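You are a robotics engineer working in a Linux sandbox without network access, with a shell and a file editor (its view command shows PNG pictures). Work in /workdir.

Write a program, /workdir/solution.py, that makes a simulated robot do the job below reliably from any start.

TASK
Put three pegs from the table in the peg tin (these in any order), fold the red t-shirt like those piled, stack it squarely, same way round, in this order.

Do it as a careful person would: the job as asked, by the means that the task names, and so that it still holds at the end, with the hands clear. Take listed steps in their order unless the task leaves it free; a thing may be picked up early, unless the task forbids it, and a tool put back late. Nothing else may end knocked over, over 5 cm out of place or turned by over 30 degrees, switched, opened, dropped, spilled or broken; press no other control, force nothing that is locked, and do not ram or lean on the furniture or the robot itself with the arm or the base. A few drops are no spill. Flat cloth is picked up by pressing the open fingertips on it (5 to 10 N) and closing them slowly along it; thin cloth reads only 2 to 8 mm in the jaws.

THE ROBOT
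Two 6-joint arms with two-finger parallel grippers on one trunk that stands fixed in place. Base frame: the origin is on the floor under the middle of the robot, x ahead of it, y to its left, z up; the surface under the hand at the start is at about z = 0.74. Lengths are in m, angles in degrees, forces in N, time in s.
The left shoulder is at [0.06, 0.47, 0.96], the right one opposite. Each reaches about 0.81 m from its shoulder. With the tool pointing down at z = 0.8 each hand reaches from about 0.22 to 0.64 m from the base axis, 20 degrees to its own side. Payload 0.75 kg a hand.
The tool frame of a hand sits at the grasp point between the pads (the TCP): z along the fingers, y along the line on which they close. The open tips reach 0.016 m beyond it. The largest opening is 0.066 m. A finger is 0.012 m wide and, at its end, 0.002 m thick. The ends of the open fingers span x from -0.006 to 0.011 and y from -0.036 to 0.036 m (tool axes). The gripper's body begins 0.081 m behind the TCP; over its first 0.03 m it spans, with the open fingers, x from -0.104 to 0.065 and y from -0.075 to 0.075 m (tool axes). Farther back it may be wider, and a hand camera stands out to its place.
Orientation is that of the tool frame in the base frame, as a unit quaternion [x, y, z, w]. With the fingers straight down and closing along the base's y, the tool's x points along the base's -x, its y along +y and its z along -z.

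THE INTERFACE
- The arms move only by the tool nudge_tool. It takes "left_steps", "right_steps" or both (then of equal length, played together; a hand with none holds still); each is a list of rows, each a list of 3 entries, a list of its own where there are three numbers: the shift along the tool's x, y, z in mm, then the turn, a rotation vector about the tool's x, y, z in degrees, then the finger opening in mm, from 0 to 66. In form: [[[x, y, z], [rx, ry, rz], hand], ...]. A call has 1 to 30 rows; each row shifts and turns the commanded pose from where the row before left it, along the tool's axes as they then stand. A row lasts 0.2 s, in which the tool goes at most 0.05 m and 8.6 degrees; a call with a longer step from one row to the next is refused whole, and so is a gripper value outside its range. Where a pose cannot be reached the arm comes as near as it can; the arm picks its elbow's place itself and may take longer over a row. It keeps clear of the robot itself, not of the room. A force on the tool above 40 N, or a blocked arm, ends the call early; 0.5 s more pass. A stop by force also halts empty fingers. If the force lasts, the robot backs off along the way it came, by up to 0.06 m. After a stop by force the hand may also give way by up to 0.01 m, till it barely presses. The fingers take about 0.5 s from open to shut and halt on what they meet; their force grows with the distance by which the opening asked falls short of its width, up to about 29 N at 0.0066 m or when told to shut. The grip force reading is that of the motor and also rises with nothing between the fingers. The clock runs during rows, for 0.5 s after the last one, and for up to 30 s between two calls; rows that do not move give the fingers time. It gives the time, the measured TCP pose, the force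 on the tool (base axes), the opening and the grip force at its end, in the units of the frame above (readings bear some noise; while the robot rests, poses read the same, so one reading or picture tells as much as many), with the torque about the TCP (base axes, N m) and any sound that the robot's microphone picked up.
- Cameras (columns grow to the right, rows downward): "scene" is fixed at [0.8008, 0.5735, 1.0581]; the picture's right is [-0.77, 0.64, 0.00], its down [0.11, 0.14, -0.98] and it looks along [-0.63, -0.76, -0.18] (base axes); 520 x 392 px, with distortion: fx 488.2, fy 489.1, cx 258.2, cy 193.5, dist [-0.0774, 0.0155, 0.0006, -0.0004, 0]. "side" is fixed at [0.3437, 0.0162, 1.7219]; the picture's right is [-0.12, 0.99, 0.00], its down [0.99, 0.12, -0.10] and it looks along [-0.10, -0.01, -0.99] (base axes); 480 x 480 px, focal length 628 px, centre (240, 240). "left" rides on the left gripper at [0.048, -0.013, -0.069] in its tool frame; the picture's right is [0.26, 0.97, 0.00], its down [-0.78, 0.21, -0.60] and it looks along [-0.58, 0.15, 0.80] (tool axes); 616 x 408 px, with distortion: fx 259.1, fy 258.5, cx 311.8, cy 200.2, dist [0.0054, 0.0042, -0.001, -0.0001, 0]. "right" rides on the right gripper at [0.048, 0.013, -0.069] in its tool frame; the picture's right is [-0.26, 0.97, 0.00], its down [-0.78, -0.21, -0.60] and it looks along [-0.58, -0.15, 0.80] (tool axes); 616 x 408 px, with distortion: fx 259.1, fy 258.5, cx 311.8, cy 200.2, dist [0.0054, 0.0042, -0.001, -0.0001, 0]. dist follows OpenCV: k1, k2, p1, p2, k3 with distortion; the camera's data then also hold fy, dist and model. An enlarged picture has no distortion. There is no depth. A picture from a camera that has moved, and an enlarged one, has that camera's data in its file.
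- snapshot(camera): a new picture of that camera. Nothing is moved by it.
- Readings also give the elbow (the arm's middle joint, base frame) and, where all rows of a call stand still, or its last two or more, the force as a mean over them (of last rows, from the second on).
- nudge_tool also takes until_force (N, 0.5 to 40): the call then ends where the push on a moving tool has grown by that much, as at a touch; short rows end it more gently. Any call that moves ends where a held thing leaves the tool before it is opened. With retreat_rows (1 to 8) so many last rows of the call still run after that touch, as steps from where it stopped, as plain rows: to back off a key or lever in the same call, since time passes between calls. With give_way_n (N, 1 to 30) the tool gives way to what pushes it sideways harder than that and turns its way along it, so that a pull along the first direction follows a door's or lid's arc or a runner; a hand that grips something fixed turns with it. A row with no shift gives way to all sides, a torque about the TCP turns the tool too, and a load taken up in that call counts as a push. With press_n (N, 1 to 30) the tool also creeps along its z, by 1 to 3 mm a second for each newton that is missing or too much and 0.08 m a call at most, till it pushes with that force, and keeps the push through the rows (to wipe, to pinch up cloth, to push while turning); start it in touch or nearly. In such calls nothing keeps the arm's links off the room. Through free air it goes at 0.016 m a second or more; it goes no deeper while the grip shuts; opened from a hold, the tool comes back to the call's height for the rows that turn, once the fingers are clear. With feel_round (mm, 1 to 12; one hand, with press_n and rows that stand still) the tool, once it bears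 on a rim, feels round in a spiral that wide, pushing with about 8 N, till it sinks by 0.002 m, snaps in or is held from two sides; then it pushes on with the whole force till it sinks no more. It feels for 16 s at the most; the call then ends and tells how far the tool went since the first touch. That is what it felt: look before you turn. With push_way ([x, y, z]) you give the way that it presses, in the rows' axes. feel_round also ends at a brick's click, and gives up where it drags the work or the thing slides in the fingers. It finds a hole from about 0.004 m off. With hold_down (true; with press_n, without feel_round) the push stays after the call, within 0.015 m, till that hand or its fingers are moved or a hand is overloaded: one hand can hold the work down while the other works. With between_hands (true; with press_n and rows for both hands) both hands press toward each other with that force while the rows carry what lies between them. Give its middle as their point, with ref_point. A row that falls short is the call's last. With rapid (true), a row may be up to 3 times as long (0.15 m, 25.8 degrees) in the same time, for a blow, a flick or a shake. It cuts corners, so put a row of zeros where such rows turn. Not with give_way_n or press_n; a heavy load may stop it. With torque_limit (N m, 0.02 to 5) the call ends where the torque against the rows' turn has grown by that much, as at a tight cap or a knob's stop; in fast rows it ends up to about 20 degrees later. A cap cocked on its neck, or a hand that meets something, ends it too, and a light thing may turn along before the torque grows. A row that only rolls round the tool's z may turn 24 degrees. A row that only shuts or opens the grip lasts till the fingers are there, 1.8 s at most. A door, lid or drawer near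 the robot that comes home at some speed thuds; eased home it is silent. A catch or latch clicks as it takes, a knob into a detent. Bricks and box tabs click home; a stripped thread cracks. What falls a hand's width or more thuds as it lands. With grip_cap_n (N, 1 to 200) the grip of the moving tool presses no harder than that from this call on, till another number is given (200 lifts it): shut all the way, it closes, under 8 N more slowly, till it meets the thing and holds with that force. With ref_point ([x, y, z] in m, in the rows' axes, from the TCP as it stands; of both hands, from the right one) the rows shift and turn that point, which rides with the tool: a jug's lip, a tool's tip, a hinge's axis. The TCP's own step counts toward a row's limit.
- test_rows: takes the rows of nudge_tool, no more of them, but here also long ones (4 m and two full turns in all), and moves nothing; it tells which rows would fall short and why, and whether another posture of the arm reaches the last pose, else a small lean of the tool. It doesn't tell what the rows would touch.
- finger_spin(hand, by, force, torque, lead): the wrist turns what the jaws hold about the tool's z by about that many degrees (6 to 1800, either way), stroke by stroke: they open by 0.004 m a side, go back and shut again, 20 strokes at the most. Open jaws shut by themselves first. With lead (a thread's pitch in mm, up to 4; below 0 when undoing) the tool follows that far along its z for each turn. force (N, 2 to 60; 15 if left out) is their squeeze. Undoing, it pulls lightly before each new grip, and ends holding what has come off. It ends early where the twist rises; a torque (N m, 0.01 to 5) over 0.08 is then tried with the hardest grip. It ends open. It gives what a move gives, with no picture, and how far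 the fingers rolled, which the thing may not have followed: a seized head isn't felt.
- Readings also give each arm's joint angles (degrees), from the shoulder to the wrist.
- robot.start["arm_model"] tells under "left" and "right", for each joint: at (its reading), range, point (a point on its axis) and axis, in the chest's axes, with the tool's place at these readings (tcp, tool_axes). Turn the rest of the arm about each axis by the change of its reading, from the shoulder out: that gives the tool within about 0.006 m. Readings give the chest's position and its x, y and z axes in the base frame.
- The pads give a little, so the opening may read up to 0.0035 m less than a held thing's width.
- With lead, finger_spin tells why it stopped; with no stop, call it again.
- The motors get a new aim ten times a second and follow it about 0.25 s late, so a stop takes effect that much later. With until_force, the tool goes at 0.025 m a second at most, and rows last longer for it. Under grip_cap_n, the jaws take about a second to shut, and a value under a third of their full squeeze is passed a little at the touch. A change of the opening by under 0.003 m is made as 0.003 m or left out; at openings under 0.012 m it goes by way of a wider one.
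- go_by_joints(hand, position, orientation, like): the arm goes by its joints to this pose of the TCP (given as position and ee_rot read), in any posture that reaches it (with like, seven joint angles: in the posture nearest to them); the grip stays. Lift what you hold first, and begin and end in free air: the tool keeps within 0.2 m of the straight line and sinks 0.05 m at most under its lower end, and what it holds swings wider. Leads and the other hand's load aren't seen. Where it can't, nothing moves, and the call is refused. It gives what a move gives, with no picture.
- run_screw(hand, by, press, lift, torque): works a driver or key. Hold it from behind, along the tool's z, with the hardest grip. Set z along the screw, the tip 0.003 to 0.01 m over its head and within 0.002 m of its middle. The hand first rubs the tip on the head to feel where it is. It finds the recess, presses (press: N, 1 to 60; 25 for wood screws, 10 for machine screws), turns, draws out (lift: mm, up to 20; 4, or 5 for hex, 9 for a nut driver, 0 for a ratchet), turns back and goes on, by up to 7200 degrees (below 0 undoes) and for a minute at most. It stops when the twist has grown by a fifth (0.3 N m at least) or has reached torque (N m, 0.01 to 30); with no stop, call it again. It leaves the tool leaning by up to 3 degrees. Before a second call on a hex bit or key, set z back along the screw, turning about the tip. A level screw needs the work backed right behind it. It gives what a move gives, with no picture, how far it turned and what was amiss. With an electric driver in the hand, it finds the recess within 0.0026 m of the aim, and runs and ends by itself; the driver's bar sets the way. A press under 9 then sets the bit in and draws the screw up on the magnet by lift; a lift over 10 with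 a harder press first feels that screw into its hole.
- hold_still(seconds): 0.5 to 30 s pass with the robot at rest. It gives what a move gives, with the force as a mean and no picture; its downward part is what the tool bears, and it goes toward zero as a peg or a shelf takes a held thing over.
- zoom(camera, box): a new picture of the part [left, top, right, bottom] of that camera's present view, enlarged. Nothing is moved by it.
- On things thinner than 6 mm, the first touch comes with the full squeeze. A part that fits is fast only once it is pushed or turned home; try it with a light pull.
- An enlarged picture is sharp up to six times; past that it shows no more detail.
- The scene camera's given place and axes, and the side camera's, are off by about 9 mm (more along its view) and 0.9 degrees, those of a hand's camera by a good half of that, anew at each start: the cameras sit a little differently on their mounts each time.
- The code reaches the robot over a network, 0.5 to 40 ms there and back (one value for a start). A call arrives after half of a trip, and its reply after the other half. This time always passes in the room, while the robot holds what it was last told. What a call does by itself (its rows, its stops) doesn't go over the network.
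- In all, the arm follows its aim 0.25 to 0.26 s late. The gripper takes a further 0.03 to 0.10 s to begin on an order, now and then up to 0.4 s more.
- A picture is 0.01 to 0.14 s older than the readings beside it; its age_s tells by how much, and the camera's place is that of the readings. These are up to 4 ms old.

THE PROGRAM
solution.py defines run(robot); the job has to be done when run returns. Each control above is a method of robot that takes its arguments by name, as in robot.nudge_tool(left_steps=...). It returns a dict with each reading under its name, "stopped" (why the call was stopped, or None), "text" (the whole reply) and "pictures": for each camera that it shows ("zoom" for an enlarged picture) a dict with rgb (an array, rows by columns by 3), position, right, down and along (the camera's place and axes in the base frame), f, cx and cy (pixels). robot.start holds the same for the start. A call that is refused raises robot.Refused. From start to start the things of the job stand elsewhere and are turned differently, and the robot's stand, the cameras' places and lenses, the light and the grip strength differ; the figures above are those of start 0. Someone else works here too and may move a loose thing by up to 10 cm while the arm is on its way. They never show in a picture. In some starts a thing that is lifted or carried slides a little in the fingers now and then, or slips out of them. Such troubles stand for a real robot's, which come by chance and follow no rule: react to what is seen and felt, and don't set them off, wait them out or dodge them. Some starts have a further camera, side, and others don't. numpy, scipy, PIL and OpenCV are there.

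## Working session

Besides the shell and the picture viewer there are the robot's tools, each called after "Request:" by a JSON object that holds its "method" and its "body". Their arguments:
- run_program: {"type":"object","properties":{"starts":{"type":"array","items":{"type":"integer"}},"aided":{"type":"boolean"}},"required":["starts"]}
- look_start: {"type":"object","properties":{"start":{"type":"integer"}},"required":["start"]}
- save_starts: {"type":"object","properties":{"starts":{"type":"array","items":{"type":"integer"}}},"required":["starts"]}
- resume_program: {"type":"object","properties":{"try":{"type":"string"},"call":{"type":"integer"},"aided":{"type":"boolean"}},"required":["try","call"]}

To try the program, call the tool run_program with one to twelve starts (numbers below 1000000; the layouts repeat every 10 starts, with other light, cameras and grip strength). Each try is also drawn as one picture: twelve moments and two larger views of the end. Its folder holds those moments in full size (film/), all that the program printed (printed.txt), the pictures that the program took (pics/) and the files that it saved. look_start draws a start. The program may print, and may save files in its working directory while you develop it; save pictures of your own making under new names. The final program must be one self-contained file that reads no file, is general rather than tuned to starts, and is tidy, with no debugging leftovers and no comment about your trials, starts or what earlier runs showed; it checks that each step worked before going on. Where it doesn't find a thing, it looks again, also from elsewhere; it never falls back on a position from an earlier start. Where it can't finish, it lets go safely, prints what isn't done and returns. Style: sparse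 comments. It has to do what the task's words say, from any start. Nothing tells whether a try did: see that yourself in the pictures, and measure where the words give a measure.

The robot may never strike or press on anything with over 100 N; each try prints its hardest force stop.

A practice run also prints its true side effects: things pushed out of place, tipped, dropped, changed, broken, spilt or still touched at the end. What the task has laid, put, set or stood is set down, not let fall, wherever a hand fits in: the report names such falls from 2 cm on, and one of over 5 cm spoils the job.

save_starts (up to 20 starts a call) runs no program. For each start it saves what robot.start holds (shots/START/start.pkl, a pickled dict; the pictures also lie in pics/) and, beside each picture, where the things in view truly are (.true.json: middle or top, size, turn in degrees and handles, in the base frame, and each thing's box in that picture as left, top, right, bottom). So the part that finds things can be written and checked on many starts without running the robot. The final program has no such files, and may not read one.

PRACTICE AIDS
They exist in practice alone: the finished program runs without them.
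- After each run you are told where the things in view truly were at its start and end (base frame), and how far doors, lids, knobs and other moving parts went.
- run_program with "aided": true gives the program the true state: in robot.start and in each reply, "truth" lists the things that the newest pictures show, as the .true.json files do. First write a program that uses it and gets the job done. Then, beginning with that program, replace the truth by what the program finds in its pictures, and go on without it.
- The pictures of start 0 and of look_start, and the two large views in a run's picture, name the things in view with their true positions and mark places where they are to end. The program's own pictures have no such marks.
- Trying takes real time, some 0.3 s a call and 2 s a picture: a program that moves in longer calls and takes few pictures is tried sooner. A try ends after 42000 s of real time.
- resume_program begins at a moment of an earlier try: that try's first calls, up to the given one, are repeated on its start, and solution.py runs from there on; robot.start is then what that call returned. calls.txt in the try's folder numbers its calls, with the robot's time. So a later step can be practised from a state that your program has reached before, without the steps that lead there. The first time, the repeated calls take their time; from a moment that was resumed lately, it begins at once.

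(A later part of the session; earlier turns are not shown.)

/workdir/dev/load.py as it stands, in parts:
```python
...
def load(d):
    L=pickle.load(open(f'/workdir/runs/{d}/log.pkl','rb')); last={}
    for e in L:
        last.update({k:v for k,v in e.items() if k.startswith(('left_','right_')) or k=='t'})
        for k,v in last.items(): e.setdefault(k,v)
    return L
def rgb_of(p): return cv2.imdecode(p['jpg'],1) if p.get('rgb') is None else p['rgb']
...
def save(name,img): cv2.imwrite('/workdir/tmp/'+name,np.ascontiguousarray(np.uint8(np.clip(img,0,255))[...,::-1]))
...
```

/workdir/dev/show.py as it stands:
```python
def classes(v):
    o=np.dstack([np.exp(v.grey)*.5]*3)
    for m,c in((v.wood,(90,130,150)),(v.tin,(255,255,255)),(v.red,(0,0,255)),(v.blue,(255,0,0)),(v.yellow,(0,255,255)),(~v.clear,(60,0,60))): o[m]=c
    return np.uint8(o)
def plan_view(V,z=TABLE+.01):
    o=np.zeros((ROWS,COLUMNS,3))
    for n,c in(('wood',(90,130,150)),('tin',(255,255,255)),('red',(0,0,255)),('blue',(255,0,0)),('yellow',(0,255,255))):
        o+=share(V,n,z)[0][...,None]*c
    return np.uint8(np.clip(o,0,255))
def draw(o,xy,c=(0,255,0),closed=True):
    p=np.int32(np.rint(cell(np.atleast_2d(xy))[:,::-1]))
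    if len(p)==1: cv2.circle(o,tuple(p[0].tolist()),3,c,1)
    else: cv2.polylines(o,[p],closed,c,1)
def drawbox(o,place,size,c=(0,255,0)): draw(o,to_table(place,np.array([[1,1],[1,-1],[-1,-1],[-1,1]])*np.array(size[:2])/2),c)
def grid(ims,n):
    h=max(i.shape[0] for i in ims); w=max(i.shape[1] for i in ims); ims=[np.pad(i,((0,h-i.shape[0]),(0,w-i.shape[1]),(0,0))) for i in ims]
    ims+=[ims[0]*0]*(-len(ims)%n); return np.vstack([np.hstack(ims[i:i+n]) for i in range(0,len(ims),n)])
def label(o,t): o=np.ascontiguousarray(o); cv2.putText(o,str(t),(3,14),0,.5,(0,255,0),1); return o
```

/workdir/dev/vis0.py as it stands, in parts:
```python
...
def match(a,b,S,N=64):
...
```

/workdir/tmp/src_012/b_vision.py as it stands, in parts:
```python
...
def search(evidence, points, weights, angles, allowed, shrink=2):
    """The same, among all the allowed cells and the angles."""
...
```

View /workdir/tmp/a.png

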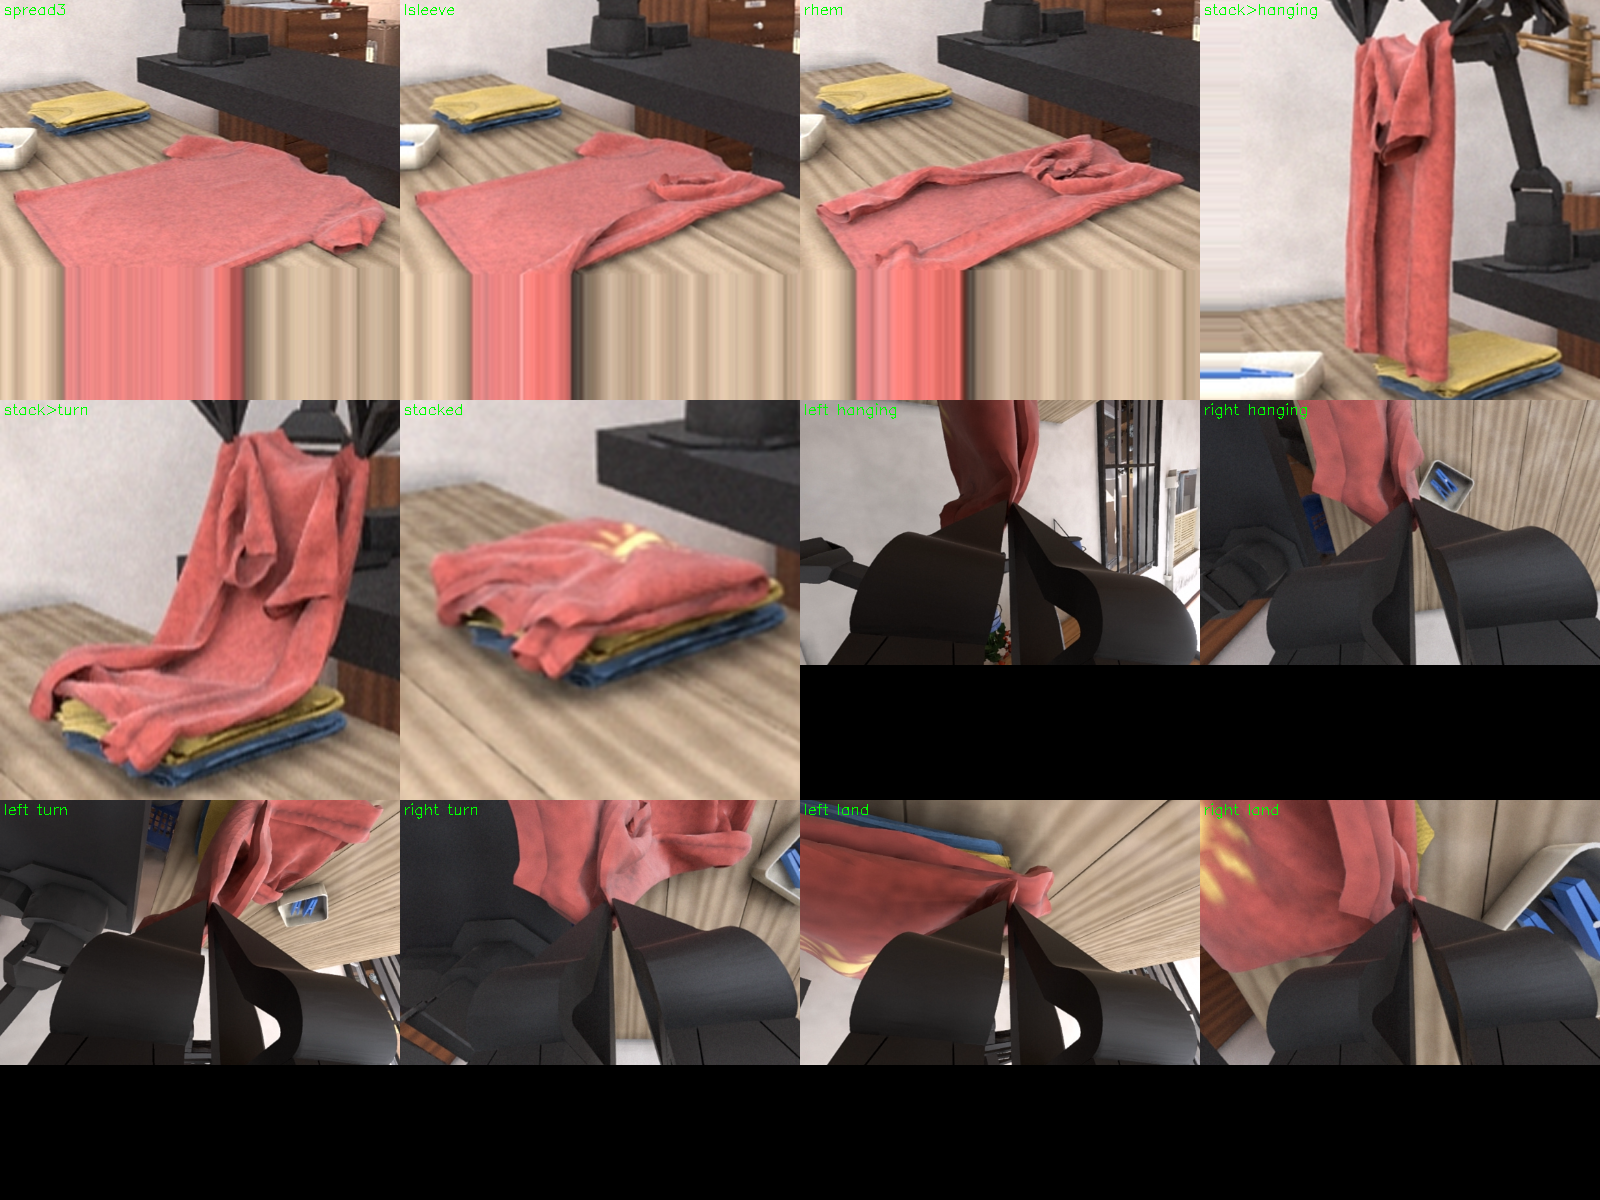

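```bash
cd /workdir && grep 'PEEK stack\|PEEK rhem\|PEEK spread' runs/012_start0/log.txt | cut -c1-420; grep '^PILE' runs/012_start0/log.txt; for s in 2 4 6 7 9 11; do grep 'PEEK spread2' runs/012_start$s/log.txt | sed 's/.*own_corners/own/' | cut -c1-220; done
cat > tmp/takes.py <<'EOF'
import re,sys,glob
import numpy as np
run=sys.argv[1]
for s in sys.argv[2].split(','):
    T=open(f'/workdir/runs/{run}_start{s}/log.txt').read()
    B=re.split(r'\n(?=#)',T); ev=[]
    for b in B:
        m=re.match(r'#(\d+) (\S+) rows (\d+) t (\S+) real (\d+)',b)
        if not m: continue
        H={h:dict(p=eval(p),a=eval(a),e=eval(e),F=eval(F),w=float(w)) for h,p,a,e,F,w in re.findall(r'\n     (\w) (\[.*?\]) (\[.*?\]) e (\[.*?\]) F (\[.*?\]) w (\S+)',b)}
        ev.append((m[2],int(m[3]),float(m[4]),int(m[5]),H,'FAILED' in b.split('\n')[0]))
    for k,(who,n,t,real,H,f) in enumerate(ev):
        if who.startswith('take<') and n==6 and k>1 and ev[k-1][0]==who and ev[k-2][0]==who and all(v['w']<15 for v in H.values()) and all(v['w']>15 for v in ev[k-1][4].values()):
            for h,v in H.items():
                d=ev[k-1][4][h]; yaw,lx,ly=d['a']; asd=-lx*np.sin(np.radians(yaw))+ly*np.cos(np.radians(yaw))
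                print(s,who[5:13].ljust(8),h,f"x {d['p'][0]:.2f} y {d['p'][1]:.2f} lean {np.hypot(lx,ly):2.0f} aside {asd:3.0f} open {d['w']:.0f} z {1000*(d['p'][2]-.74)+d['e'][2]:3.0f} Fz {d['F'][2]:4.1f} | z {1000*(v['p'][2]-.74)+v['e'][2]:3.0f} F {v['F'][2]:4.1f} w {v['w']:.1f} dt {t-ev[k-1][2]:.1f}",'FAILED'*f,'MISS'*(v['w']<.8))
EOF
python tmp/takes.py 012 0,1,2,3,4,5,6,7,8,9,10,11 > tmp/takes.txt; wc -l tmp/takes.txt; grep 'MISS\|FAILED' tmp/takes.txt; grep -v 'dt 1.[6-9]' tmp/takes.txt | grep -v 'MISS\|FAILED'
```

```text
   PEEK spread1 {'centre': [0.481, 0.014, 0.746], 'top_z': 0.771, 'own_corners': [[0.655, 0.136, 0.742], [0.607, -0.139, 0.741], [0.423, -0.158, 0.741], [0.362, 0.228, 0.743]], 'lies_open': 0.81, 'neck': [0.289, 0.009, 0.742]}
   PEEK spread1>hung {'centre': [0.685, 0.013, 0.957], 'top_z': 1.135, 'own_corners': [[0.712, 0.147, 0.743], [0.723, -0.136, 0.745], [0.656, -0.143, 1.019], [0.66, 0.217, 1.04]], 'lies_open': 0.18, 'neck': [0.64, 0.014, 1.108]}
   PEEK spread2 {'centre': [0.436, 0.022, 0.744], 'top_z': 0.766, 'own_corners': [[0.652, 0.162, 0.745], [0.667, -0.126, 0.749], [0.364, -0.147, 0.741], [0.322, 0.246, 0.742]], 'lies_open': 0.95, 'neck': [0.238, 0.016, 0.742]}
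   PEEK spread2>hung {'centre': [0.214, 0.017, 0.949], 'top_z': 1.177, 'own_corners': [[0.218, 0.158, 1.154], [0.217, -0.124, 1.172], [0.257, -0.16, 0.828], [0.243, 0.184, 0.824]], 'lies_open': 0.14, 'neck': [0.227, 0.018, 0.753]}
   PEEK spread3 {'centre': [0.4, 0.024, 0.744], 'top_z': 0.769, 'own_corners': [[0.631, 0.166, 0.744], [0.62, -0.142, 0.753], [0.31, -0.153, 0.741], [0.323, 0.213, 0.741]], 'lies_open': 0.96, 'neck': [0.203, 0.034, 0.733]}
   PEEK rhem {'centre': [0.4, 0.025, 0.747], 'top_z': 0.773, 'own_corners': [[0.605, 0.074, 0.75], [0.6, -0.026, 0.761], [0.333, 0.009, 0.762], [0.329, 0.047, 0.757]], 'lies_open': 0.59, 'neck': [0.203, 0.033, 0.732]}
   PEEK rhem>pushed {'centre': [0.4, 0.025, 0.747], 'top_z': 0.773, 'own_corners': [[0.605, 0.074, 0.75], [0.6, -0.026, 0.761], [0.333, 0.009, 0.762], [0.329, 0.047, 0.757]], 'lies_open': 0.59, 'neck': [0.203, 0.033, 0.732]}
   PEEK stack>hanging {'centre': [0.458, -0.2, 1.016], 'top_z': 1.202, 'own_corners': [[0.482, -0.131, 0.796], [0.501, -0.244, 0.798], [0.478, -0.219, 1.093], [0.469, -0.112, 1.08]], 'lies_open': 0.11, 'neck': [0.413, -0.213, 1.18]}
   PEEK stack>turn {'centre': [0.323, -0.222, 0.863], 'top_z': 1.01, 'own_corners': [[0.482, -0.124, 0.782], [0.49, -0.298, 0.765], [0.295, -0.248, 0.907], [0.284, -0.128, 0.885]], 'lies_open': 0.37, 'neck': [0.213, -0.244, 0.984]}
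   PEEK stacked {'centre': [0.391, -0.21, 0.795], 'top_z': 0.819, 'own_corners': [[0.484, -0.12, 0.774], [0.483, -0.305, 0.748], [0.379, -0.227, 0.787], [0.378, -0.145, 0.797]], 'lies_open': 0.29, 'neck': [0.488, -0.2, 0.791]}
   PEEK stack>pushed {'centre': [0.411, -0.451, 0.795], 'top_z': 0.819, 'own_corners': [[0.517, -0.38, 0.77], [0.482, -0.559, 0.747], [0.396, -0.464, 0.787], [0.412, -0.385, 0.797]], 'lies_open': 0.29, 'neck': [0.507, -0.46, 0.788]}
   PEEK stack>pushed {'centre': [0.398, -0.451, 0.795], 'top_z': 0.819, 'own_corners': [[0.495, -0.371, 0.768], [0.477, -0.554, 0.747], [0.384, -0.465, 0.787], [0.393, -0.385, 0.797]], 'lies_open': 0.29, 'neck': [0.495, -0.453, 0.787]}
   PEEK stack>pushed {'centre': [0.398, -0.451, 0.795], 'top_z': 0.819, 'own_corners': [[0.494, -0.371, 0.767], [0.476, -0.554, 0.746], [0.384, -0.465, 0.787], [0.393, -0.385, 0.797]], 'lies_open': 0.29, 'neck': [0.495, -0.454, 0.787]}
   PEEK stack>pushed {'centre': [0.398, -0.451, 0.795], 'top_z': 0.819, 'own_corners': [[0.495, -0.371, 0.768], [0.476, -0.554, 0.746], [0.384, -0.465, 0.787], [0.393, -0.385, 0.797]], 'lies_open': 0.29, 'neck': [0.495, -0.453, 0.787]}
   PEEK stack>pushed {'centre': [0.398, -0.451, 0.795], 'top_z': 0.819, 'own_corners': [[0.495, -0.371, 0.768], [0.476, -0.554, 0.746], [0.384, -0.465, 0.787], [0.393, -0.385, 0.797]], 'lies_open': 0.29, 'neck': [0.495, -0.453, 0.787]}
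   PEEK stacked2 {'centre': [0.398, -0.451, 0.795], 'top_z': 0.819, 'own_corners': [[0.495, -0.371, 0.768], [0.476, -0.554, 0.746], [0.384, -0.465, 0.787], [0.393, -0.385, 0.797]], 'lies_open': 0.29, 'neck': [0.495, -0.453, 0.787]}
PILE [ 0.381 -0.444  2.203] goal [ 0.372 -0.202  8.   ] miss 30.218
PILE [ 0.37  -0.208 10.204] goal [ 0.372 -0.202  8.   ] miss 0.826
PILE [ 0.37  -0.208 10.204] goal [ 0.382 -0.445  3.504] miss 19.776
PILE [ 0.419 -0.452 -2.454] goal [ 0.382 -0.445  3.504] miss 3.261
PILE [ 0.407 -0.451  0.   ] goal [ 0.382 -0.445  3.504] miss 2.203
PILE [ 0.406 -0.452  1.79 ] goal [ 0.382 -0.445  3.504] miss 2.094
PILE [ 0.406 -0.452  1.848] goal [ 0.382 -0.445  3.504] miss 2.095
own': [[0.653, 0.176, 0.744], [0.659, -0.123, 0.752], [0.373, -0.088, 0.75], [0.357, 0.132, 0.741]], 'lies_open': 0.86, 'neck': [0.232, 0.021, 0.742]}
own': [[0.672, 0.16, 0.752], [0.661, -0.127, 0.75], [0.361, -0.155, 0.745], [0.35, 0.162, 0.741]], 'lies_open': 0.93, 'neck': [0.251, 0.018, 0.742]}
own': [[0.228, 0.158, 1.163], [0.222, -0.12, 1.158], [0.232, -0.131, 0.821], [0.228, 0.19, 0.828]], 'lies_open': 0.12, 'neck': [0.218, 0.025, 0.758]}
own': [[0.657, 0.173, 0.756], [0.666, -0.131, 0.742], [0.358, -0.149, 0.746], [0.341, 0.206, 0.745]], 'lies_open': 0.95, 'neck': [0.238, 0.012, 0.742]}
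own': [[0.661, 0.169, 0.753], [0.67, -0.129, 0.752], [0.352, -0.128, 0.741], [0.359, 0.192, 0.741]], 'lies_open': 0.93, 'neck': [0.24, 0.015, 0.742]}
own': [[0.2, 0.174, 1.166], [0.21, -0.117, 1.162], [0.222, -0.166, 0.828], [0.234, 0.182, 0.823]], 'lies_open': 0.13, 'neck': [0.199, 0.011, 0.753]}
own': [[0.655, 0.162, 0.758], [0.672, -0.127, 0.742], [0.356, -0.142, 0.741], [0.34, 0.2, 0.741]], 'lies_open': 0.92, 'neck': [0.241, 0.012, 0.742]}
own': [[0.662, 0.17, 0.753], [0.665, -0.13, 0.751], [0.359, -0.144, 0.742], [0.355, 0.197, 0.741]], 'lies_open': 0.93, 'neck': [0.239, 0.015, 0.742]}
190 tmp/takes.txt
1 swap     r x 0.29 y 0.04 lean 15 aside  -1 open 44 z   5 Fz 13.8 | z   5 F 10.4 w 0.0 dt 2.3  MISS
1 spread_b l x 0.51 y 0.18 lean  0 aside  -0 open 30 z   2 Fz 12.2 | z   3 F  8.0 w 0.0 dt 1.8  MISS
1 stack    r x 0.49 y -0.08 lean 18 aside   1 open 47 z   8 Fz 14.5 | z   9 F  7.7 w 0.0 dt 1.8  MISS
2 spread_b r x 0.31 y -0.07 lean  0 aside   0 open 30 z  -0 Fz 13.0 | z  -0 F  9.8 w 0.0 dt 1.8  MISS
2 stack_st l x 0.23 y 0.08 lean 31 aside -11 open 39 z  10 Fz 22.3 | z   7 F 16.5 w 9.6 dt 1.1 FAILED 
2 stack_st r x 0.25 y -0.06 lean  9 aside  -3 open 40 z   1 Fz 17.2 | z   1 F 14.6 w 9.6 dt 1.1 FAILED 
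4 fold     l x 0.63 y 0.09 lean 37 aside   2 open 40 z   7 Fz  8.0 | z   6 F  5.1 w 0.0 dt 8.5  MISS
5 spread_b r x 0.53 y -0.15 lean  0 aside   0 open 30 z  -0 Fz 10.9 | z  -0 F  7.1 w 0.0 dt 1.8  MISS
5 spread_b r x 0.53 y -0.15 lean  0 aside   0 open 30 z  -0 Fz 10.6 | z   1 F  8.2 w 0.0 dt 1.8  MISS
5 fold     l x 0.21 y 0.13 lean 30 aside  -4 open 28 z   7 Fz 21.6 | z   6 F 13.7 w 0.0 dt 1.8  MISS
6 swap     r x 0.32 y -0.00 lean 16 aside   0 open 44 z   5 Fz 13.0 | z   6 F  9.6 w 0.0 dt 1.8  MISS
7 stack_st l x 0.20 y 0.08 lean 39 aside -25 open 38 z  11 Fz 15.0 | z   3 F  4.4 w 0.0 dt 1.8  MISS
8 swap     r x 0.39 y 0.03 lean 12 aside  -0 open 44 z   5 Fz 13.9 | z   3 F  8.6 w 0.0 dt 1.8  MISS
8 stack_st l x 0.24 y 0.14 lean 22 aside -14 open 40 z  10 Fz 25.4 | z   7 F  5.5 w 0.0 dt 1.7  MISS
8 stack_st r x 0.22 y -0.00 lean 30 aside -20 open 40 z  10 Fz 11.8 | z   3 F  3.6 w 0.0 dt 1.7  MISS
9 stack    l x 0.46 y 0.12 lean  0 aside  -0 open 40 z   5 Fz 16.4 | z   1 F  6.9 w 0.0 dt 1.8  MISS
10 fold     l x 0.68 y 0.14 lean 41 aside   0 open 22 z   7 Fz  8.2 | z   7 F  5.1 w 0.0 dt 1.8  MISS
10 fold     l x 0.70 y 0.07 lean 56 aside  53 open 39 z  22 Fz  4.2 | z  16 F  6.0 w 0.0 dt 1.8  MISS
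10 fold     l x 0.68 y 0.08 lean 51 aside  19 open 52 z  17 Fz  8.8 | z   7 F  1.1 w 0.0 dt 1.9  MISS
10 stack    l x 0.68 y 0.07 lean 40 aside  38 open 56 z  27 Fz  5.4 | z   5 F  5.5 w 0.0 dt 1.9  MISS
11 swap     r x 0.30 y 0.04 lean 15 aside  -0 open 44 z   5 Fz 14.7 | z   5 F  8.1 w 0.6 dt 7.5  MISS
11 fold     l x 0.61 y 0.18 lean 15 aside  -1 open 36 z   3 Fz 11.0 | z   4 F  7.5 w 0.0 dt 11.8  MISS
11 stack_st l x 0.23 y 0.08 lean 34 aside -11 open 40 z   6 Fz 14.6 | z   3 F  2.2 w 0.0 dt 7.1  MISS
11 stack_st r x 0.24 y -0.06 lean 13 aside -10 open 40 z   7 Fz 19.0 | z   4 F  8.1 w 0.0 dt 7.1  MISS
0 swap     l x 0.32 y 0.20 lean  9 aside  -0 open 45 z   2 Fz 15.1 | z   3 F 10.8 w 4.8 dt 2.3  
0 swap     r x 0.43 y 0.06 lean 18 aside  -0 open 46 z   7 Fz 13.2 | z   7 F  7.8 w 3.4 dt 2.3  
0 fold     r x 0.32 y -0.18 lean  0 aside   0 open 28 z   2 Fz 18.9 | z   2 F  9.9 w 2.8 dt 2.3  
1 swap     l x 0.34 y 0.23 lean  6 aside  -0 open 45 z   3 Fz 21.1 | z   4 F 12.5 w 7.4 dt 2.3  
1 fold     l x 0.66 y 0.11 lean 40 aside   1 open 40 z   9 Fz  8.7 | z   8 F  6.8 w 2.3 dt 2.0  
1 fold     r x 0.65 y -0.07 lean 41 aside  -1 open 40 z   8 Fz  5.6 | z   8 F  5.5 w 3.1 dt 2.0  
2 swap     l x 0.33 y 0.23 lean 15 aside   0 open 44 z   4 Fz 20.0 | z   5 F 15.2 w 2.4 dt 2.2  
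2 swap     r x 0.35 y 0.04 lean  6 aside  -0 open 44 z   3 Fz 10.0 | z   3 F  9.2 w 4.0 dt 2.2  
2 fold     l x 0.63 y 0.18 lean 21 aside   0 open 40 z   6 Fz 12.7 | z   7 F  8.3 w 2.8 dt 2.3  
2 fold     r x 0.66 y -0.10 lean 42 aside  -1 open 40 z   5 Fz  8.0 | z   5 F  5.0 w 3.2 dt 2.2  
3 swap     l x 0.40 y 0.29 lean  0 aside  -0 open 44 z   3 Fz 20.2 | z   4 F 10.2 w 3.2 dt 2.2  
3 swap     r x 0.36 y 0.10 lean 23 aside  21 open 46 z  10 Fz 17.0 | z   3 F  8.0 w 4.2 dt 2.2  
3 stack    l x 0.44 y 0.09 lean  9 aside  -0 open 49 z   8 Fz 20.3 | z   9 F  9.9 w 6.5 dt 2.3  
3 stack    r x 0.46 y -0.10 lean  0 aside   0 open 48 z   8 Fz 19.6 | z   8 F 11.6 w 3.2 dt 2.3  
4 swap     l x 0.36 y 0.22 lean  3 aside   0 open 45 z   1 Fz 18.9 | z   2 F 11.2 w 3.6 dt 7.6  
4 swap     r x 0.46 y 0.06 lean 24 aside  -0 open 46 z  10 Fz 13.5 | z  10 F  9.4 w 2.2 dt 7.6  
4 take_swa l x 0.52 y -0.07 lean 46 aside   3 open 36 z   7 Fz  8.5 | z   6 F  3.5 w 2.5 dt 2.0  
4 take_swa r x 0.30 y -0.07 lean  9 aside  -0 open 34 z   6 Fz 16.6 | z   6 F  9.7 w 2.5 dt 2.0  
4 spread_b l x 0.32 y 0.17 lean  0 aside   0 open 29 z   1 Fz 14.6 | z   1 F  7.8 w 6.2 dt 7.0  
4 spread_b r x 0.29 y -0.10 lean  0 aside   0 open 29 z   3 Fz 16.8 | z   3 F 11.7 w 5.9 dt 7.0  
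4 spread_b l x 0.67 y 0.16 lean 30 aside  -0 open 32 z   6 Fz  9.3 | z   6 F  7.2 w 2.2 dt 7.2  
4 spread_b r x 0.66 y -0.13 lean 32 aside  -1 open 32 z   6 Fz  9.3 | z   6 F  5.2 w 3.1 dt 7.2  
4 fold     l x 0.29 y 0.23 lean  0 aside   0 open 33 z   1 Fz 19.8 | z   2 F  9.6 w 3.4 dt 2.3  
4 fold     l x 0.57 y 0.17 lean  9 aside  -0 open 34 z   3 Fz 13.4 | z   3 F  9.4 w 2.8 dt 10.1  
4 fold     r x 0.33 y -0.19 lean  0 aside  -0 open 33 z   4 Fz 22.1 | z   4 F 12.5 w 2.5 dt 7.2  
4 fold     r x 0.61 y -0.13 lean 24 aside   0 open 34 z   6 Fz 11.0 | z   6 F  7.2 w 2.8 dt 2.1  
4 fold     r x 0.62 y -0.07 lean 37 aside  -1 open 40 z   9 Fz  9.7 | z   8 F  7.8 w 2.2 dt 8.5  
4 fold     l x 0.62 y 0.08 lean 34 aside   2 open 52 z   8 Fz 10.2 | z   7 F  7.7 w 5.0 dt 7.7  
4 fold     r x 0.62 y -0.07 lean 38 aside  -3 open 52 z  10 Fz  8.0 | z   9 F  5.2 w 2.0 dt 7.7  
4 stack    l x 0.41 y 0.06 lean 18 aside  -0 open 48 z   8 Fz 17.9 | z   8 F 10.8 w 7.8 dt 7.2  
4 stack    r x 0.44 y -0.10 lean  9 aside   0 open 48 z   7 Fz 16.0 | z   6 F 11.4 w 7.0 dt 7.2  
5 fold     l x 0.22 y 0.13 lean 25 aside  -5 open 39 z   7 Fz 22.6 | z   5 F 13.8 w 2.0 dt 2.3  
6 take_swa l x 0.53 y -0.02 lean 33 aside   0 open 36 z   8 Fz 11.0 | z   8 F  6.5 w 4.0 dt 2.3  
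6 take_swa r x 0.26 y -0.02 lean  0 aside   0 open 36 z   2 Fz 15.9 | z   2 F 13.2 w 2.9 dt 2.3  
10 take_swa l x 0.52 y -0.02 lean 30 aside   0 open 36 z  13 Fz 13.5 | z  12 F  8.9 w 4.3 dt 2.3  
10 take_swa r x 0.28 y -0.03 lean  0 aside   0 open 35 z   8 Fz 18.8 | z   7 F 13.7 w 3.0 dt 2.3  
11 swap     l x 0.34 y 0.23 lean  6 aside  -0 open 45 z   3 Fz 24.6 | z   3 F 11.6 w 3.0 dt 7.5  
11 swap     l x 0.31 y 0.23 lean 21 aside  -0 open 45 z   3 Fz 20.3 | z   4 F  9.2 w 4.2 dt 7.4  
11 swap     r x 0.29 y 0.03 lean  0 aside   0 open 44 z   5 Fz 14.0 | z   5 F  9.4 w 3.4 dt 7.4  
11 take_swa l x 0.50 y -0.01 lean 25 aside   3 open 36 z   6 Fz  9.1 | z   6 F  5.7 w 3.2 dt 12.0  
11 take_swa r x 0.26 y -0.01 lean  0 aside   0 open 35 z   4 Fz 16.4 | z   4 F 10.8 w 4.2 dt 12.0  
11 spread_b l x 0.35 y 0.17 lean  0 aside   0 open 28 z  -0 Fz 13.3 | z   1 F  5.4 w 6.7 dt 7.2  
11 spread_b r x 0.32 y -0.10 lean  0 aside   0 open 28 z   2 Fz 15.4 | z   2 F  8.3 w 2.3 dt 7.2  
11 fold     l x 0.35 y 0.23 lean  0 aside   0 open 36 z   2 Fz 22.0 | z   2 F 12.2 w 3.0 dt 6.8  
11 fold     l x 0.61 y 0.17 lean 18 aside   0 open 47 z   4 Fz 11.2 | z   4 F  6.5 w 4.2 dt 7.4  
11 fold     r x 0.37 y -0.19 lean  0 aside  -0 open 35 z   3 Fz 18.8 | z   3 F 10.2 w 2.7 dt 7.0  
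11 fold     r x 0.63 y -0.13 lean 30 aside  -0 open 36 z   6 Fz 12.8 | z   7 F  8.8 w 2.5 dt 6.8  
```

```bash
cd /workdir && cat > tmp/v3.py <<'EOF'
exec(open('/workdir/dev/load.py').read())
run=sys.argv[1]; ims=[]
def crop(e,h): 
    im=rgb_of(e['pictures'][h]); c=(300 if h=='right' else 316)
    return cv2.resize(im[120:290,c-110:c+110],(264,204),interpolation=cv2.INTER_CUBIC)
for s in sys.argv[2].split(','):
    L=load(f'{run}_start{s}'); down={}
    for e in L:
        c=e.get('close')
        if not c: continue
        for h in e['pictures']:
            if c[1]=='down': down[h]=e
            if c[1]=='shut' and (e[h+'_gripper_width']<.0008 if len(sys.argv)<4 else c[0]==sys.argv[3]):
                ims+= [label(crop(down[h],h),f'{s} {c[0]} {h[0]}'),label(crop(e,h),f"{e[h+'_gripper_width']*1e3:.1f}")]
save('a.png',grid(ims,6))
EOF
python tmp/v3.py 012 1,2,4,6,7,8,9,11
```

```text
(no output)
```

View /workdir/tmp/a.png

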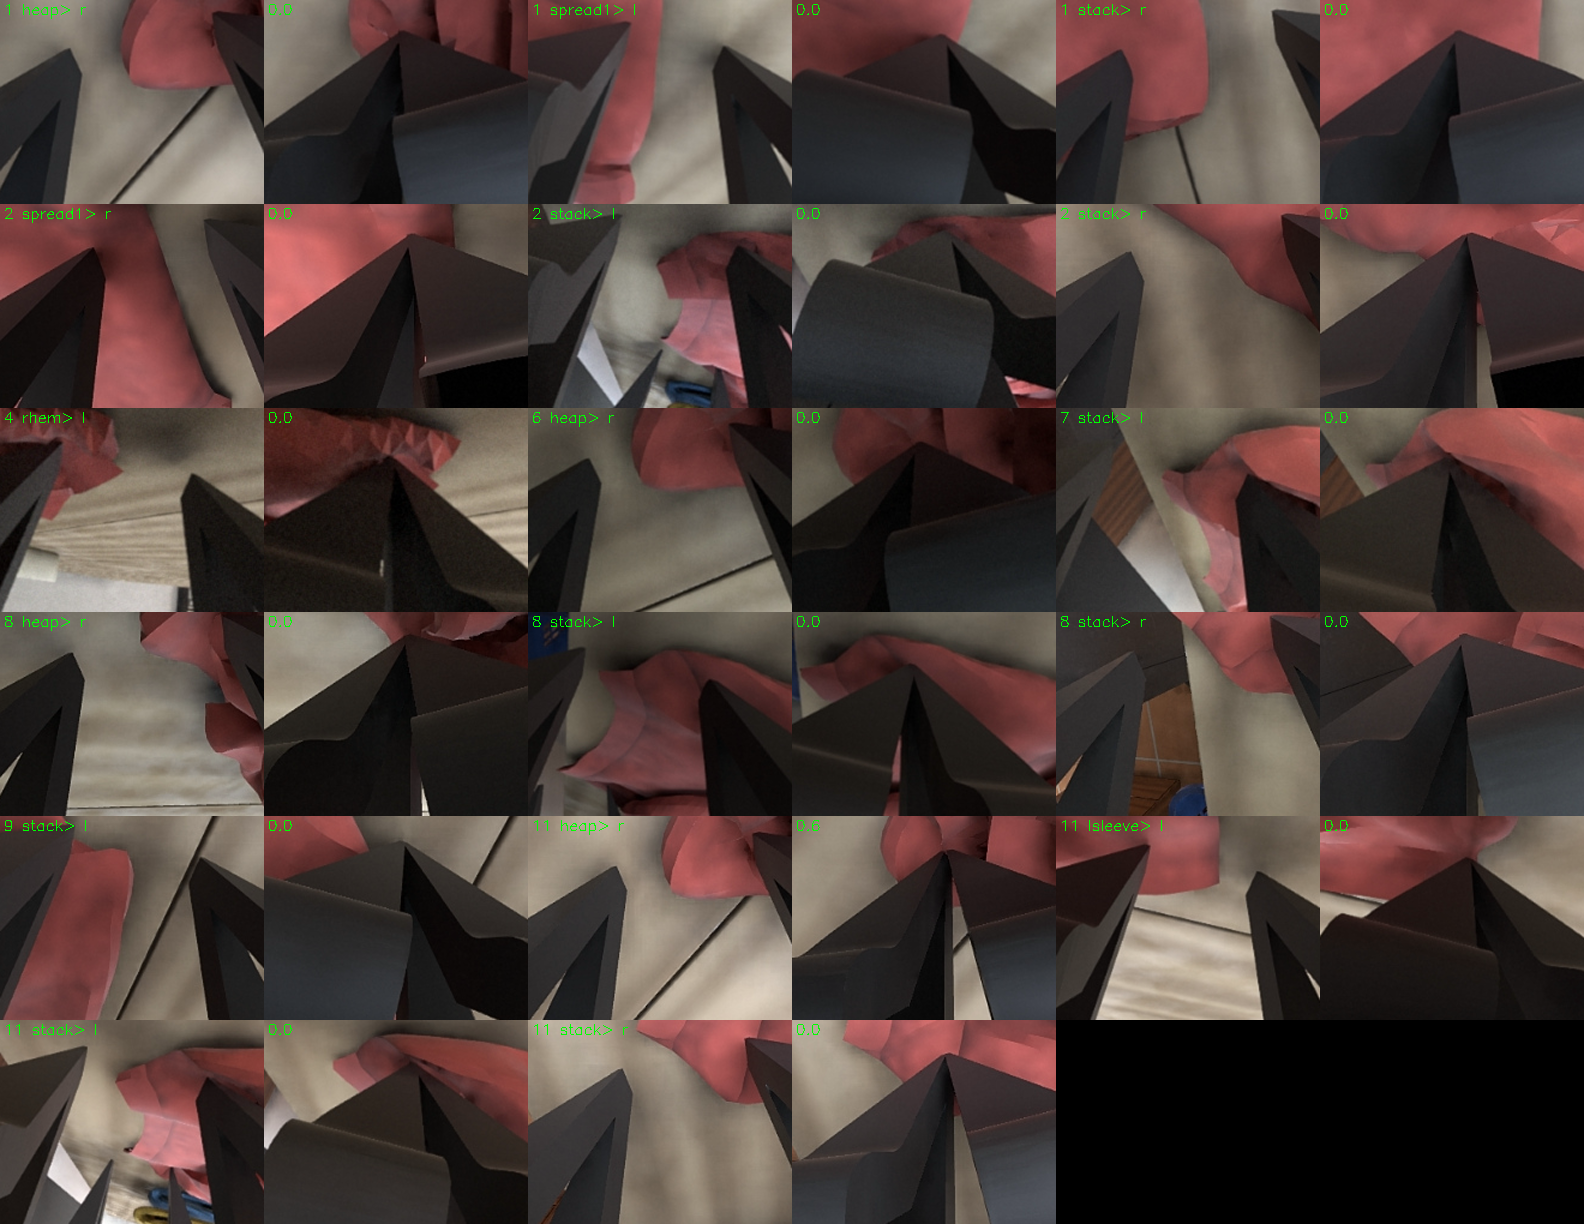

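```bash
cd /workdir && python tmp/v3.py 012 0,2,4,6,7,9,11 'spread1>'; grep 'spread_b' tmp/takes.txt | awk '$1==0||$1==2||$1==4||$1==6||$1==7||$1==9||$1==11' | cut -c1-110; grep ' swap ' tmp/takes.txt | grep ' r x' | cut -c1-110
```

```text
0 spread_b l x 0.32 y 0.15 lean  0 aside   0 open 30 z   1 Fz 15.5 | z   1 F 10.4 w 2.2 dt 1.8  
0 spread_b r x 0.32 y -0.12 lean  0 aside   0 open 28 z   2 Fz 14.6 | z   3 F  8.3 w 1.8 dt 1.8  
0 spread_b l x 0.65 y 0.17 lean 23 aside   1 open 32 z   3 Fz  8.6 | z   3 F  6.6 w 2.0 dt 1.8  
0 spread_b r x 0.67 y -0.12 lean 42 aside  -1 open 32 z   7 Fz  5.6 | z   7 F  5.5 w 1.8 dt 1.8  
2 spread_b l x 0.31 y 0.17 lean  0 aside   0 open 29 z   2 Fz 17.0 | z   2 F 14.7 w 2.4 dt 1.8  
2 spread_b r x 0.31 y -0.07 lean  0 aside   0 open 30 z  -0 Fz 13.0 | z  -0 F  9.8 w 0.0 dt 1.8  MISS
2 spread_b l x 0.31 y 0.16 lean  0 aside   0 open 30 z   2 Fz 20.3 | z   3 F 17.0 w 2.0 dt 1.8  
2 spread_b r x 0.31 y -0.08 lean  0 aside   0 open 30 z  -0 Fz 10.8 | z  -0 F  9.2 w 2.0 dt 1.8  
4 spread_b l x 0.32 y 0.17 lean  0 aside   0 open 29 z   1 Fz 14.6 | z   1 F  7.8 w 6.2 dt 7.0  
4 spread_b r x 0.29 y -0.10 lean  0 aside   0 open 29 z   3 Fz 16.8 | z   3 F 11.7 w 5.9 dt 7.0  
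4 spread_b l x 0.67 y 0.16 lean 30 aside  -0 open 32 z   6 Fz  9.3 | z   6 F  7.2 w 2.2 dt 7.2  
4 spread_b r x 0.66 y -0.13 lean 32 aside  -1 open 32 z   6 Fz  9.3 | z   6 F  5.2 w 3.1 dt 7.2  
6 spread_b l x 0.35 y 0.19 lean  0 aside   0 open 28 z   2 Fz 19.2 | z   2 F 11.4 w 2.5 dt 1.8  
6 spread_b r x 0.32 y -0.09 lean  0 aside   0 open 29 z   2 Fz 10.1 | z   2 F  9.4 w 2.2 dt 1.8  
7 spread_b l x 0.36 y 0.20 lean  0 aside   0 open 29 z  -0 Fz 14.4 | z   1 F  9.9 w 2.4 dt 1.8  
7 spread_b r x 0.30 y -0.07 lean  0 aside   0 open 29 z   1 Fz 13.7 | z   1 F  9.9 w 2.0 dt 1.8  
7 spread_b l x 0.66 y 0.16 lean 29 aside   0 open 32 z   4 Fz  7.8 | z   4 F  5.9 w 1.4 dt 1.9  
7 spread_b r x 0.67 y -0.13 lean 35 aside  -1 open 33 z   6 Fz  8.5 | z   6 F  6.0 w 2.0 dt 1.9  
9 spread_b l x 0.35 y 0.22 lean  0 aside   0 open 30 z   1 Fz 16.4 | z   2 F 12.6 w 2.3 dt 1.8  
9 spread_b r x 0.29 y -0.05 lean  0 aside   0 open 31 z   3 Fz 18.0 | z   4 F 13.1 w 2.1 dt 1.8  
11 spread_b l x 0.35 y 0.17 lean  0 aside   0 open 28 z  -0 Fz 13.3 | z   1 F  5.4 w 6.7 dt 7.2  
11 spread_b r x 0.32 y -0.10 lean  0 aside   0 open 28 z   2 Fz 15.4 | z   2 F  8.3 w 2.3 dt 7.2  
0 swap     r x 0.43 y 0.06 lean 18 aside  -0 open 46 z   7 Fz 13.2 | z   7 F  7.8 w 3.4 dt 2.3  
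1 swap     r x 0.29 y 0.04 lean 15 aside  -1 open 44 z   5 Fz 13.8 | z   5 F 10.4 w 0.0 dt 2.3  MISS
1 swap     r x 0.31 y 0.06 lean 21 aside   0 open 46 z   7 Fz 13.7 | z   7 F  9.5 w 7.8 dt 1.8  
2 swap     r x 0.35 y 0.04 lean  6 aside  -0 open 44 z   3 Fz 10.0 | z   3 F  9.2 w 4.0 dt 2.2  
3 swap     r x 0.36 y 0.10 lean 23 aside  21 open 46 z  10 Fz 17.0 | z   3 F  8.0 w 4.2 dt 2.2  
4 swap     r x 0.46 y 0.06 lean 24 aside  -0 open 46 z  10 Fz 13.5 | z  10 F  9.4 w 2.2 dt 7.6  
5 swap     r x 0.35 y 0.10 lean 25 aside   6 open 44 z   7 Fz  9.4 | z   8 F 10.7 w 2.0 dt 1.8  
6 swap     r x 0.32 y -0.00 lean 16 aside   0 open 44 z   5 Fz 13.0 | z   6 F  9.6 w 0.0 dt 1.8  MISS
6 swap     r x 0.32 y 0.02 lean 21 aside  -0 open 45 z   7 Fz 14.0 | z   7 F  9.3 w 7.6 dt 1.8  
7 swap     r x 0.29 y 0.03 lean  4 aside   0 open 46 z   3 Fz 11.7 | z   3 F  7.9 w 6.1 dt 1.8  
8 swap     r x 0.39 y 0.03 lean 12 aside  -0 open 44 z   5 Fz 13.9 | z   3 F  8.6 w 0.0 dt 1.8  MISS
8 swap     r x 0.39 y 0.04 lean 12 aside   1 open 46 z   3 Fz 12.4 | z   4 F  7.6 w 4.1 dt 1.7  
9 swap     r x 0.35 y 0.15 lean 30 aside   0 open 46 z  11 Fz 13.0 | z  11 F 10.1 w 6.8 dt 1.9  
10 swap     r x 0.43 y 0.06 lean 18 aside   0 open 46 z   8 Fz 10.8 | z   8 F  9.5 w 6.6 dt 1.8  
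11 swap     r x 0.30 y 0.04 lean 15 aside  -0 open 44 z   5 Fz 14.7 | z   5 F  8.1 w 0.6 dt 7.5  MISS
11 swap     r x 0.29 y 0.03 lean  0 aside   0 open 44 z   5 Fz 14.0 | z   5 F  9.4 w 3.4 dt 7.4  
```

View /workdir/tmp/a.png

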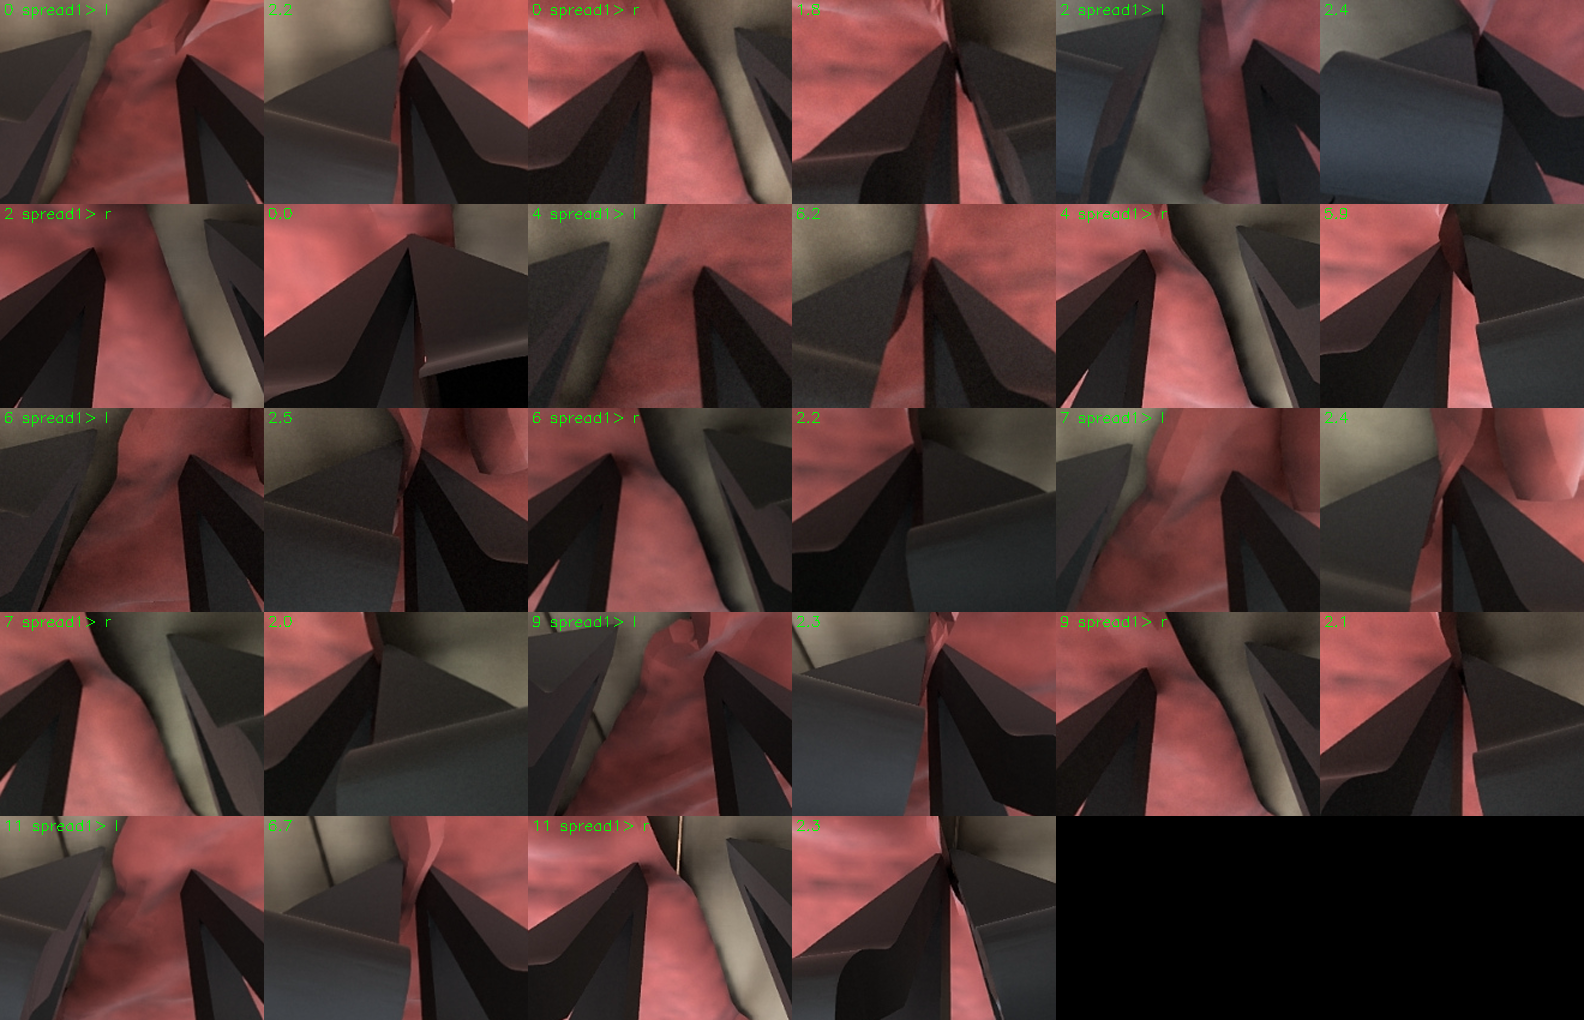

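```bash
cd /workdir && for s in 0 1 2 3 4 5 6 7 8 9 10 11; do echo "$s: $(grep '^lay \|^shoulders\|^hem \|^hemfold\|^stack \|^stowed' runs/012_start$s/log.txt | tr '\n' ' ') | lost: $(grep -A2 'put_down<[slf].* rows' runs/012_start$s/log.txt | grep -v let_go | grep -c 'w 0\.[0-9]$') | picks $(grep -c 'pick_peg<stow_pegs rows 8\|pick_peg<stow_pegs rows 7' runs/012_start$s/log.txt)"; done; python - <<'EOF'
import pickle,glob,re,collections
for run in ('009','012'):
  for d in sorted(glob.glob(f'/workdir/runs/{run}_start*')):
    L=pickle.load(open(d+'/log.pkl','rb'))
    for e in L:
        if e.get('stopped'): print(d[-11:],e['n'],e['who'],e['stopped'][:100])
        m=re.search(r'(?i)(thud|click|slip|slid|left the)[^\n]*',e.get('text',''))
        if m and e['call']=='nudge_tool': print(d[-11:],e['n'],e['who'],'TEXT',m[0][:100])
EOF
grep '^LOCATE\|SWAPPED' runs/012_start10/log.txt runs/012_start5/log.txt | cut -c1-260
```

```text
0: stowed True lay True shoulders True hem True stack True  | lost: 0 | picks 4
1: stowed True lay True shoulders True hemfold True stack False  | lost: 0 | picks 4
2: stowed True lay True shoulders True stack False  | lost: 0 | picks 3
3: stowed True lay True shoulders True hem True hemfold True stack True  | lost: 0 | picks 4
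4: stowed True lay True shoulders True hem True hemfold True stack True  | lost: 0 | picks 4
5: stowed True lay True shoulders False hem True  | lost: 0 | picks 5
6: stowed True lay True shoulders True hemfold True stack True  | lost: 1 | picks 4
7: stowed True lay True shoulders True hem True stack False  | lost: 0 | picks 3
8: stowed True lay True shoulders True hem True stack False  | lost: 0 | picks 3
9: stowed True lay True shoulders True hemfold True stack False  | lost: 0 | picks 3
10: stowed True lay True shoulders True hemfold False stack False  | lost: 0 | picks 4
11: stowed True lay True shoulders True stack False  | lost: 0 | picks 4
/009_start0 131 note<pinch stopped in row 4 (right hand): the force on the tool passed its limit at 48 N (the readings are from
/009_start1 96 note<pinch stopped in row 5 (left hand): the force on the tool passed its limit at 42 N (the readings are from 
/009_start1 186 note<pinch stopped in row 2 (right hand): the force on the tool passed its limit at 48 N (the readings are from
009_start11 167 note<pinch stopped in row 3 (right hand): the force on the tool passed its limit at 42 N (the readings are from
/009_start2 127 note<pinch stopped in row 2 (left hand): the held thing left the tool; the commanded pose is now the measured o
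/009_start2 127 note<pinch TEXT left the tool; the commanded pose is now the measured one
/009_start2 172 note<pinch stopped in row 2 (left hand): the force on the tool passed its limit at 53 N (the readings are from 
/009_start7 175 note<pinch stopped in row 2 (right hand): the force on the tool passed its limit at 45 N (the readings are from
/009_start8 101 note<spread stopped in row 4 (left hand): the arm was blocked (hand on the other arm); the commanded pose is now
/009_start8 118 note<pinch stopped in row 3 (right hand): the held thing left the tool; the commanded pose is now the measured 
/009_start8 118 note<pinch TEXT left the tool; the commanded pose is now the measured one
/012_start6 230 note<fold stopped in row 6 (left hand): the held thing left the tool; the commanded pose is now the measured o
/012_start6 230 note<fold TEXT left the tool; the commanded pose is now the measured one
runs/012_start10/log.txt:SWAPPED {'left': (array([ 0.52811765, -0.04470588]), array([-0.57357644,  0.81915204])), 'right': (array([ 0.28741176, -0.03517647]), array([0.57357644, 0.81915204]))}
runs/012_start10/log.txt:LOCATE [2.67000e-01 7.20000e-02 1.73832e+02] [2.76000e-01 5.80000e-02 1.75775e+02] [2.47000e-01 5.10000e-02 1.77148e+02] [2.76000e-01 5.80000e-02 1.75834e+02] len 0.372 band 0.929 all 0.802 False
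runs/012_start10/log.txt:LOCATE [2.68000e-01 1.03000e-01 1.63635e+02] [2.63000e-01 1.04000e-01 1.62387e+02] [2.7500e-01 1.0000e-01 1.6451e+02] [2.63000e-01 1.04000e-01 1.64366e+02] len 0.413 band 0.997 all 0.917 False
runs/012_start5/log.txt:SWAPPED {'left': (array([ 0.521     , -0.06418182]), array([-0.57357644,  0.81915204])), 'right': (array([ 0.28553846, -0.02369231]), array([0.57357644, 0.81915204]))}
runs/012_start5/log.txt:LOCATE [0.588 0.016 3.445] [0.585 0.002 0.573] [ 0.576 -0.004 -0.044] [0.585 0.002 0.86 ] len 0.409 band 0.878 all 0.829 True
runs/012_start5/log.txt:LOCATE [  0.284   0.162 136.222] [2.3900e-01 7.6000e-02 1.7155e+02] [2.40000e-01 1.36000e-01 1.45614e+02] [2.39000e-01 7.60000e-02 1.53356e+02] len 0.37 band 0.89 all 0.784 True
runs/012_start5/log.txt:LOCATE [ 2.73000e-01 -7.20000e-02  2.13728e+02] [ 2.64000e-01 -7.80000e-02  2.06732e+02] [ 3.07000e-01 -1.28000e-01  2.27184e+02] [ 2.64000e-01 -7.80000e-02  2.17664e+02] len 0.398 band 0.984 all 0.862 True
```

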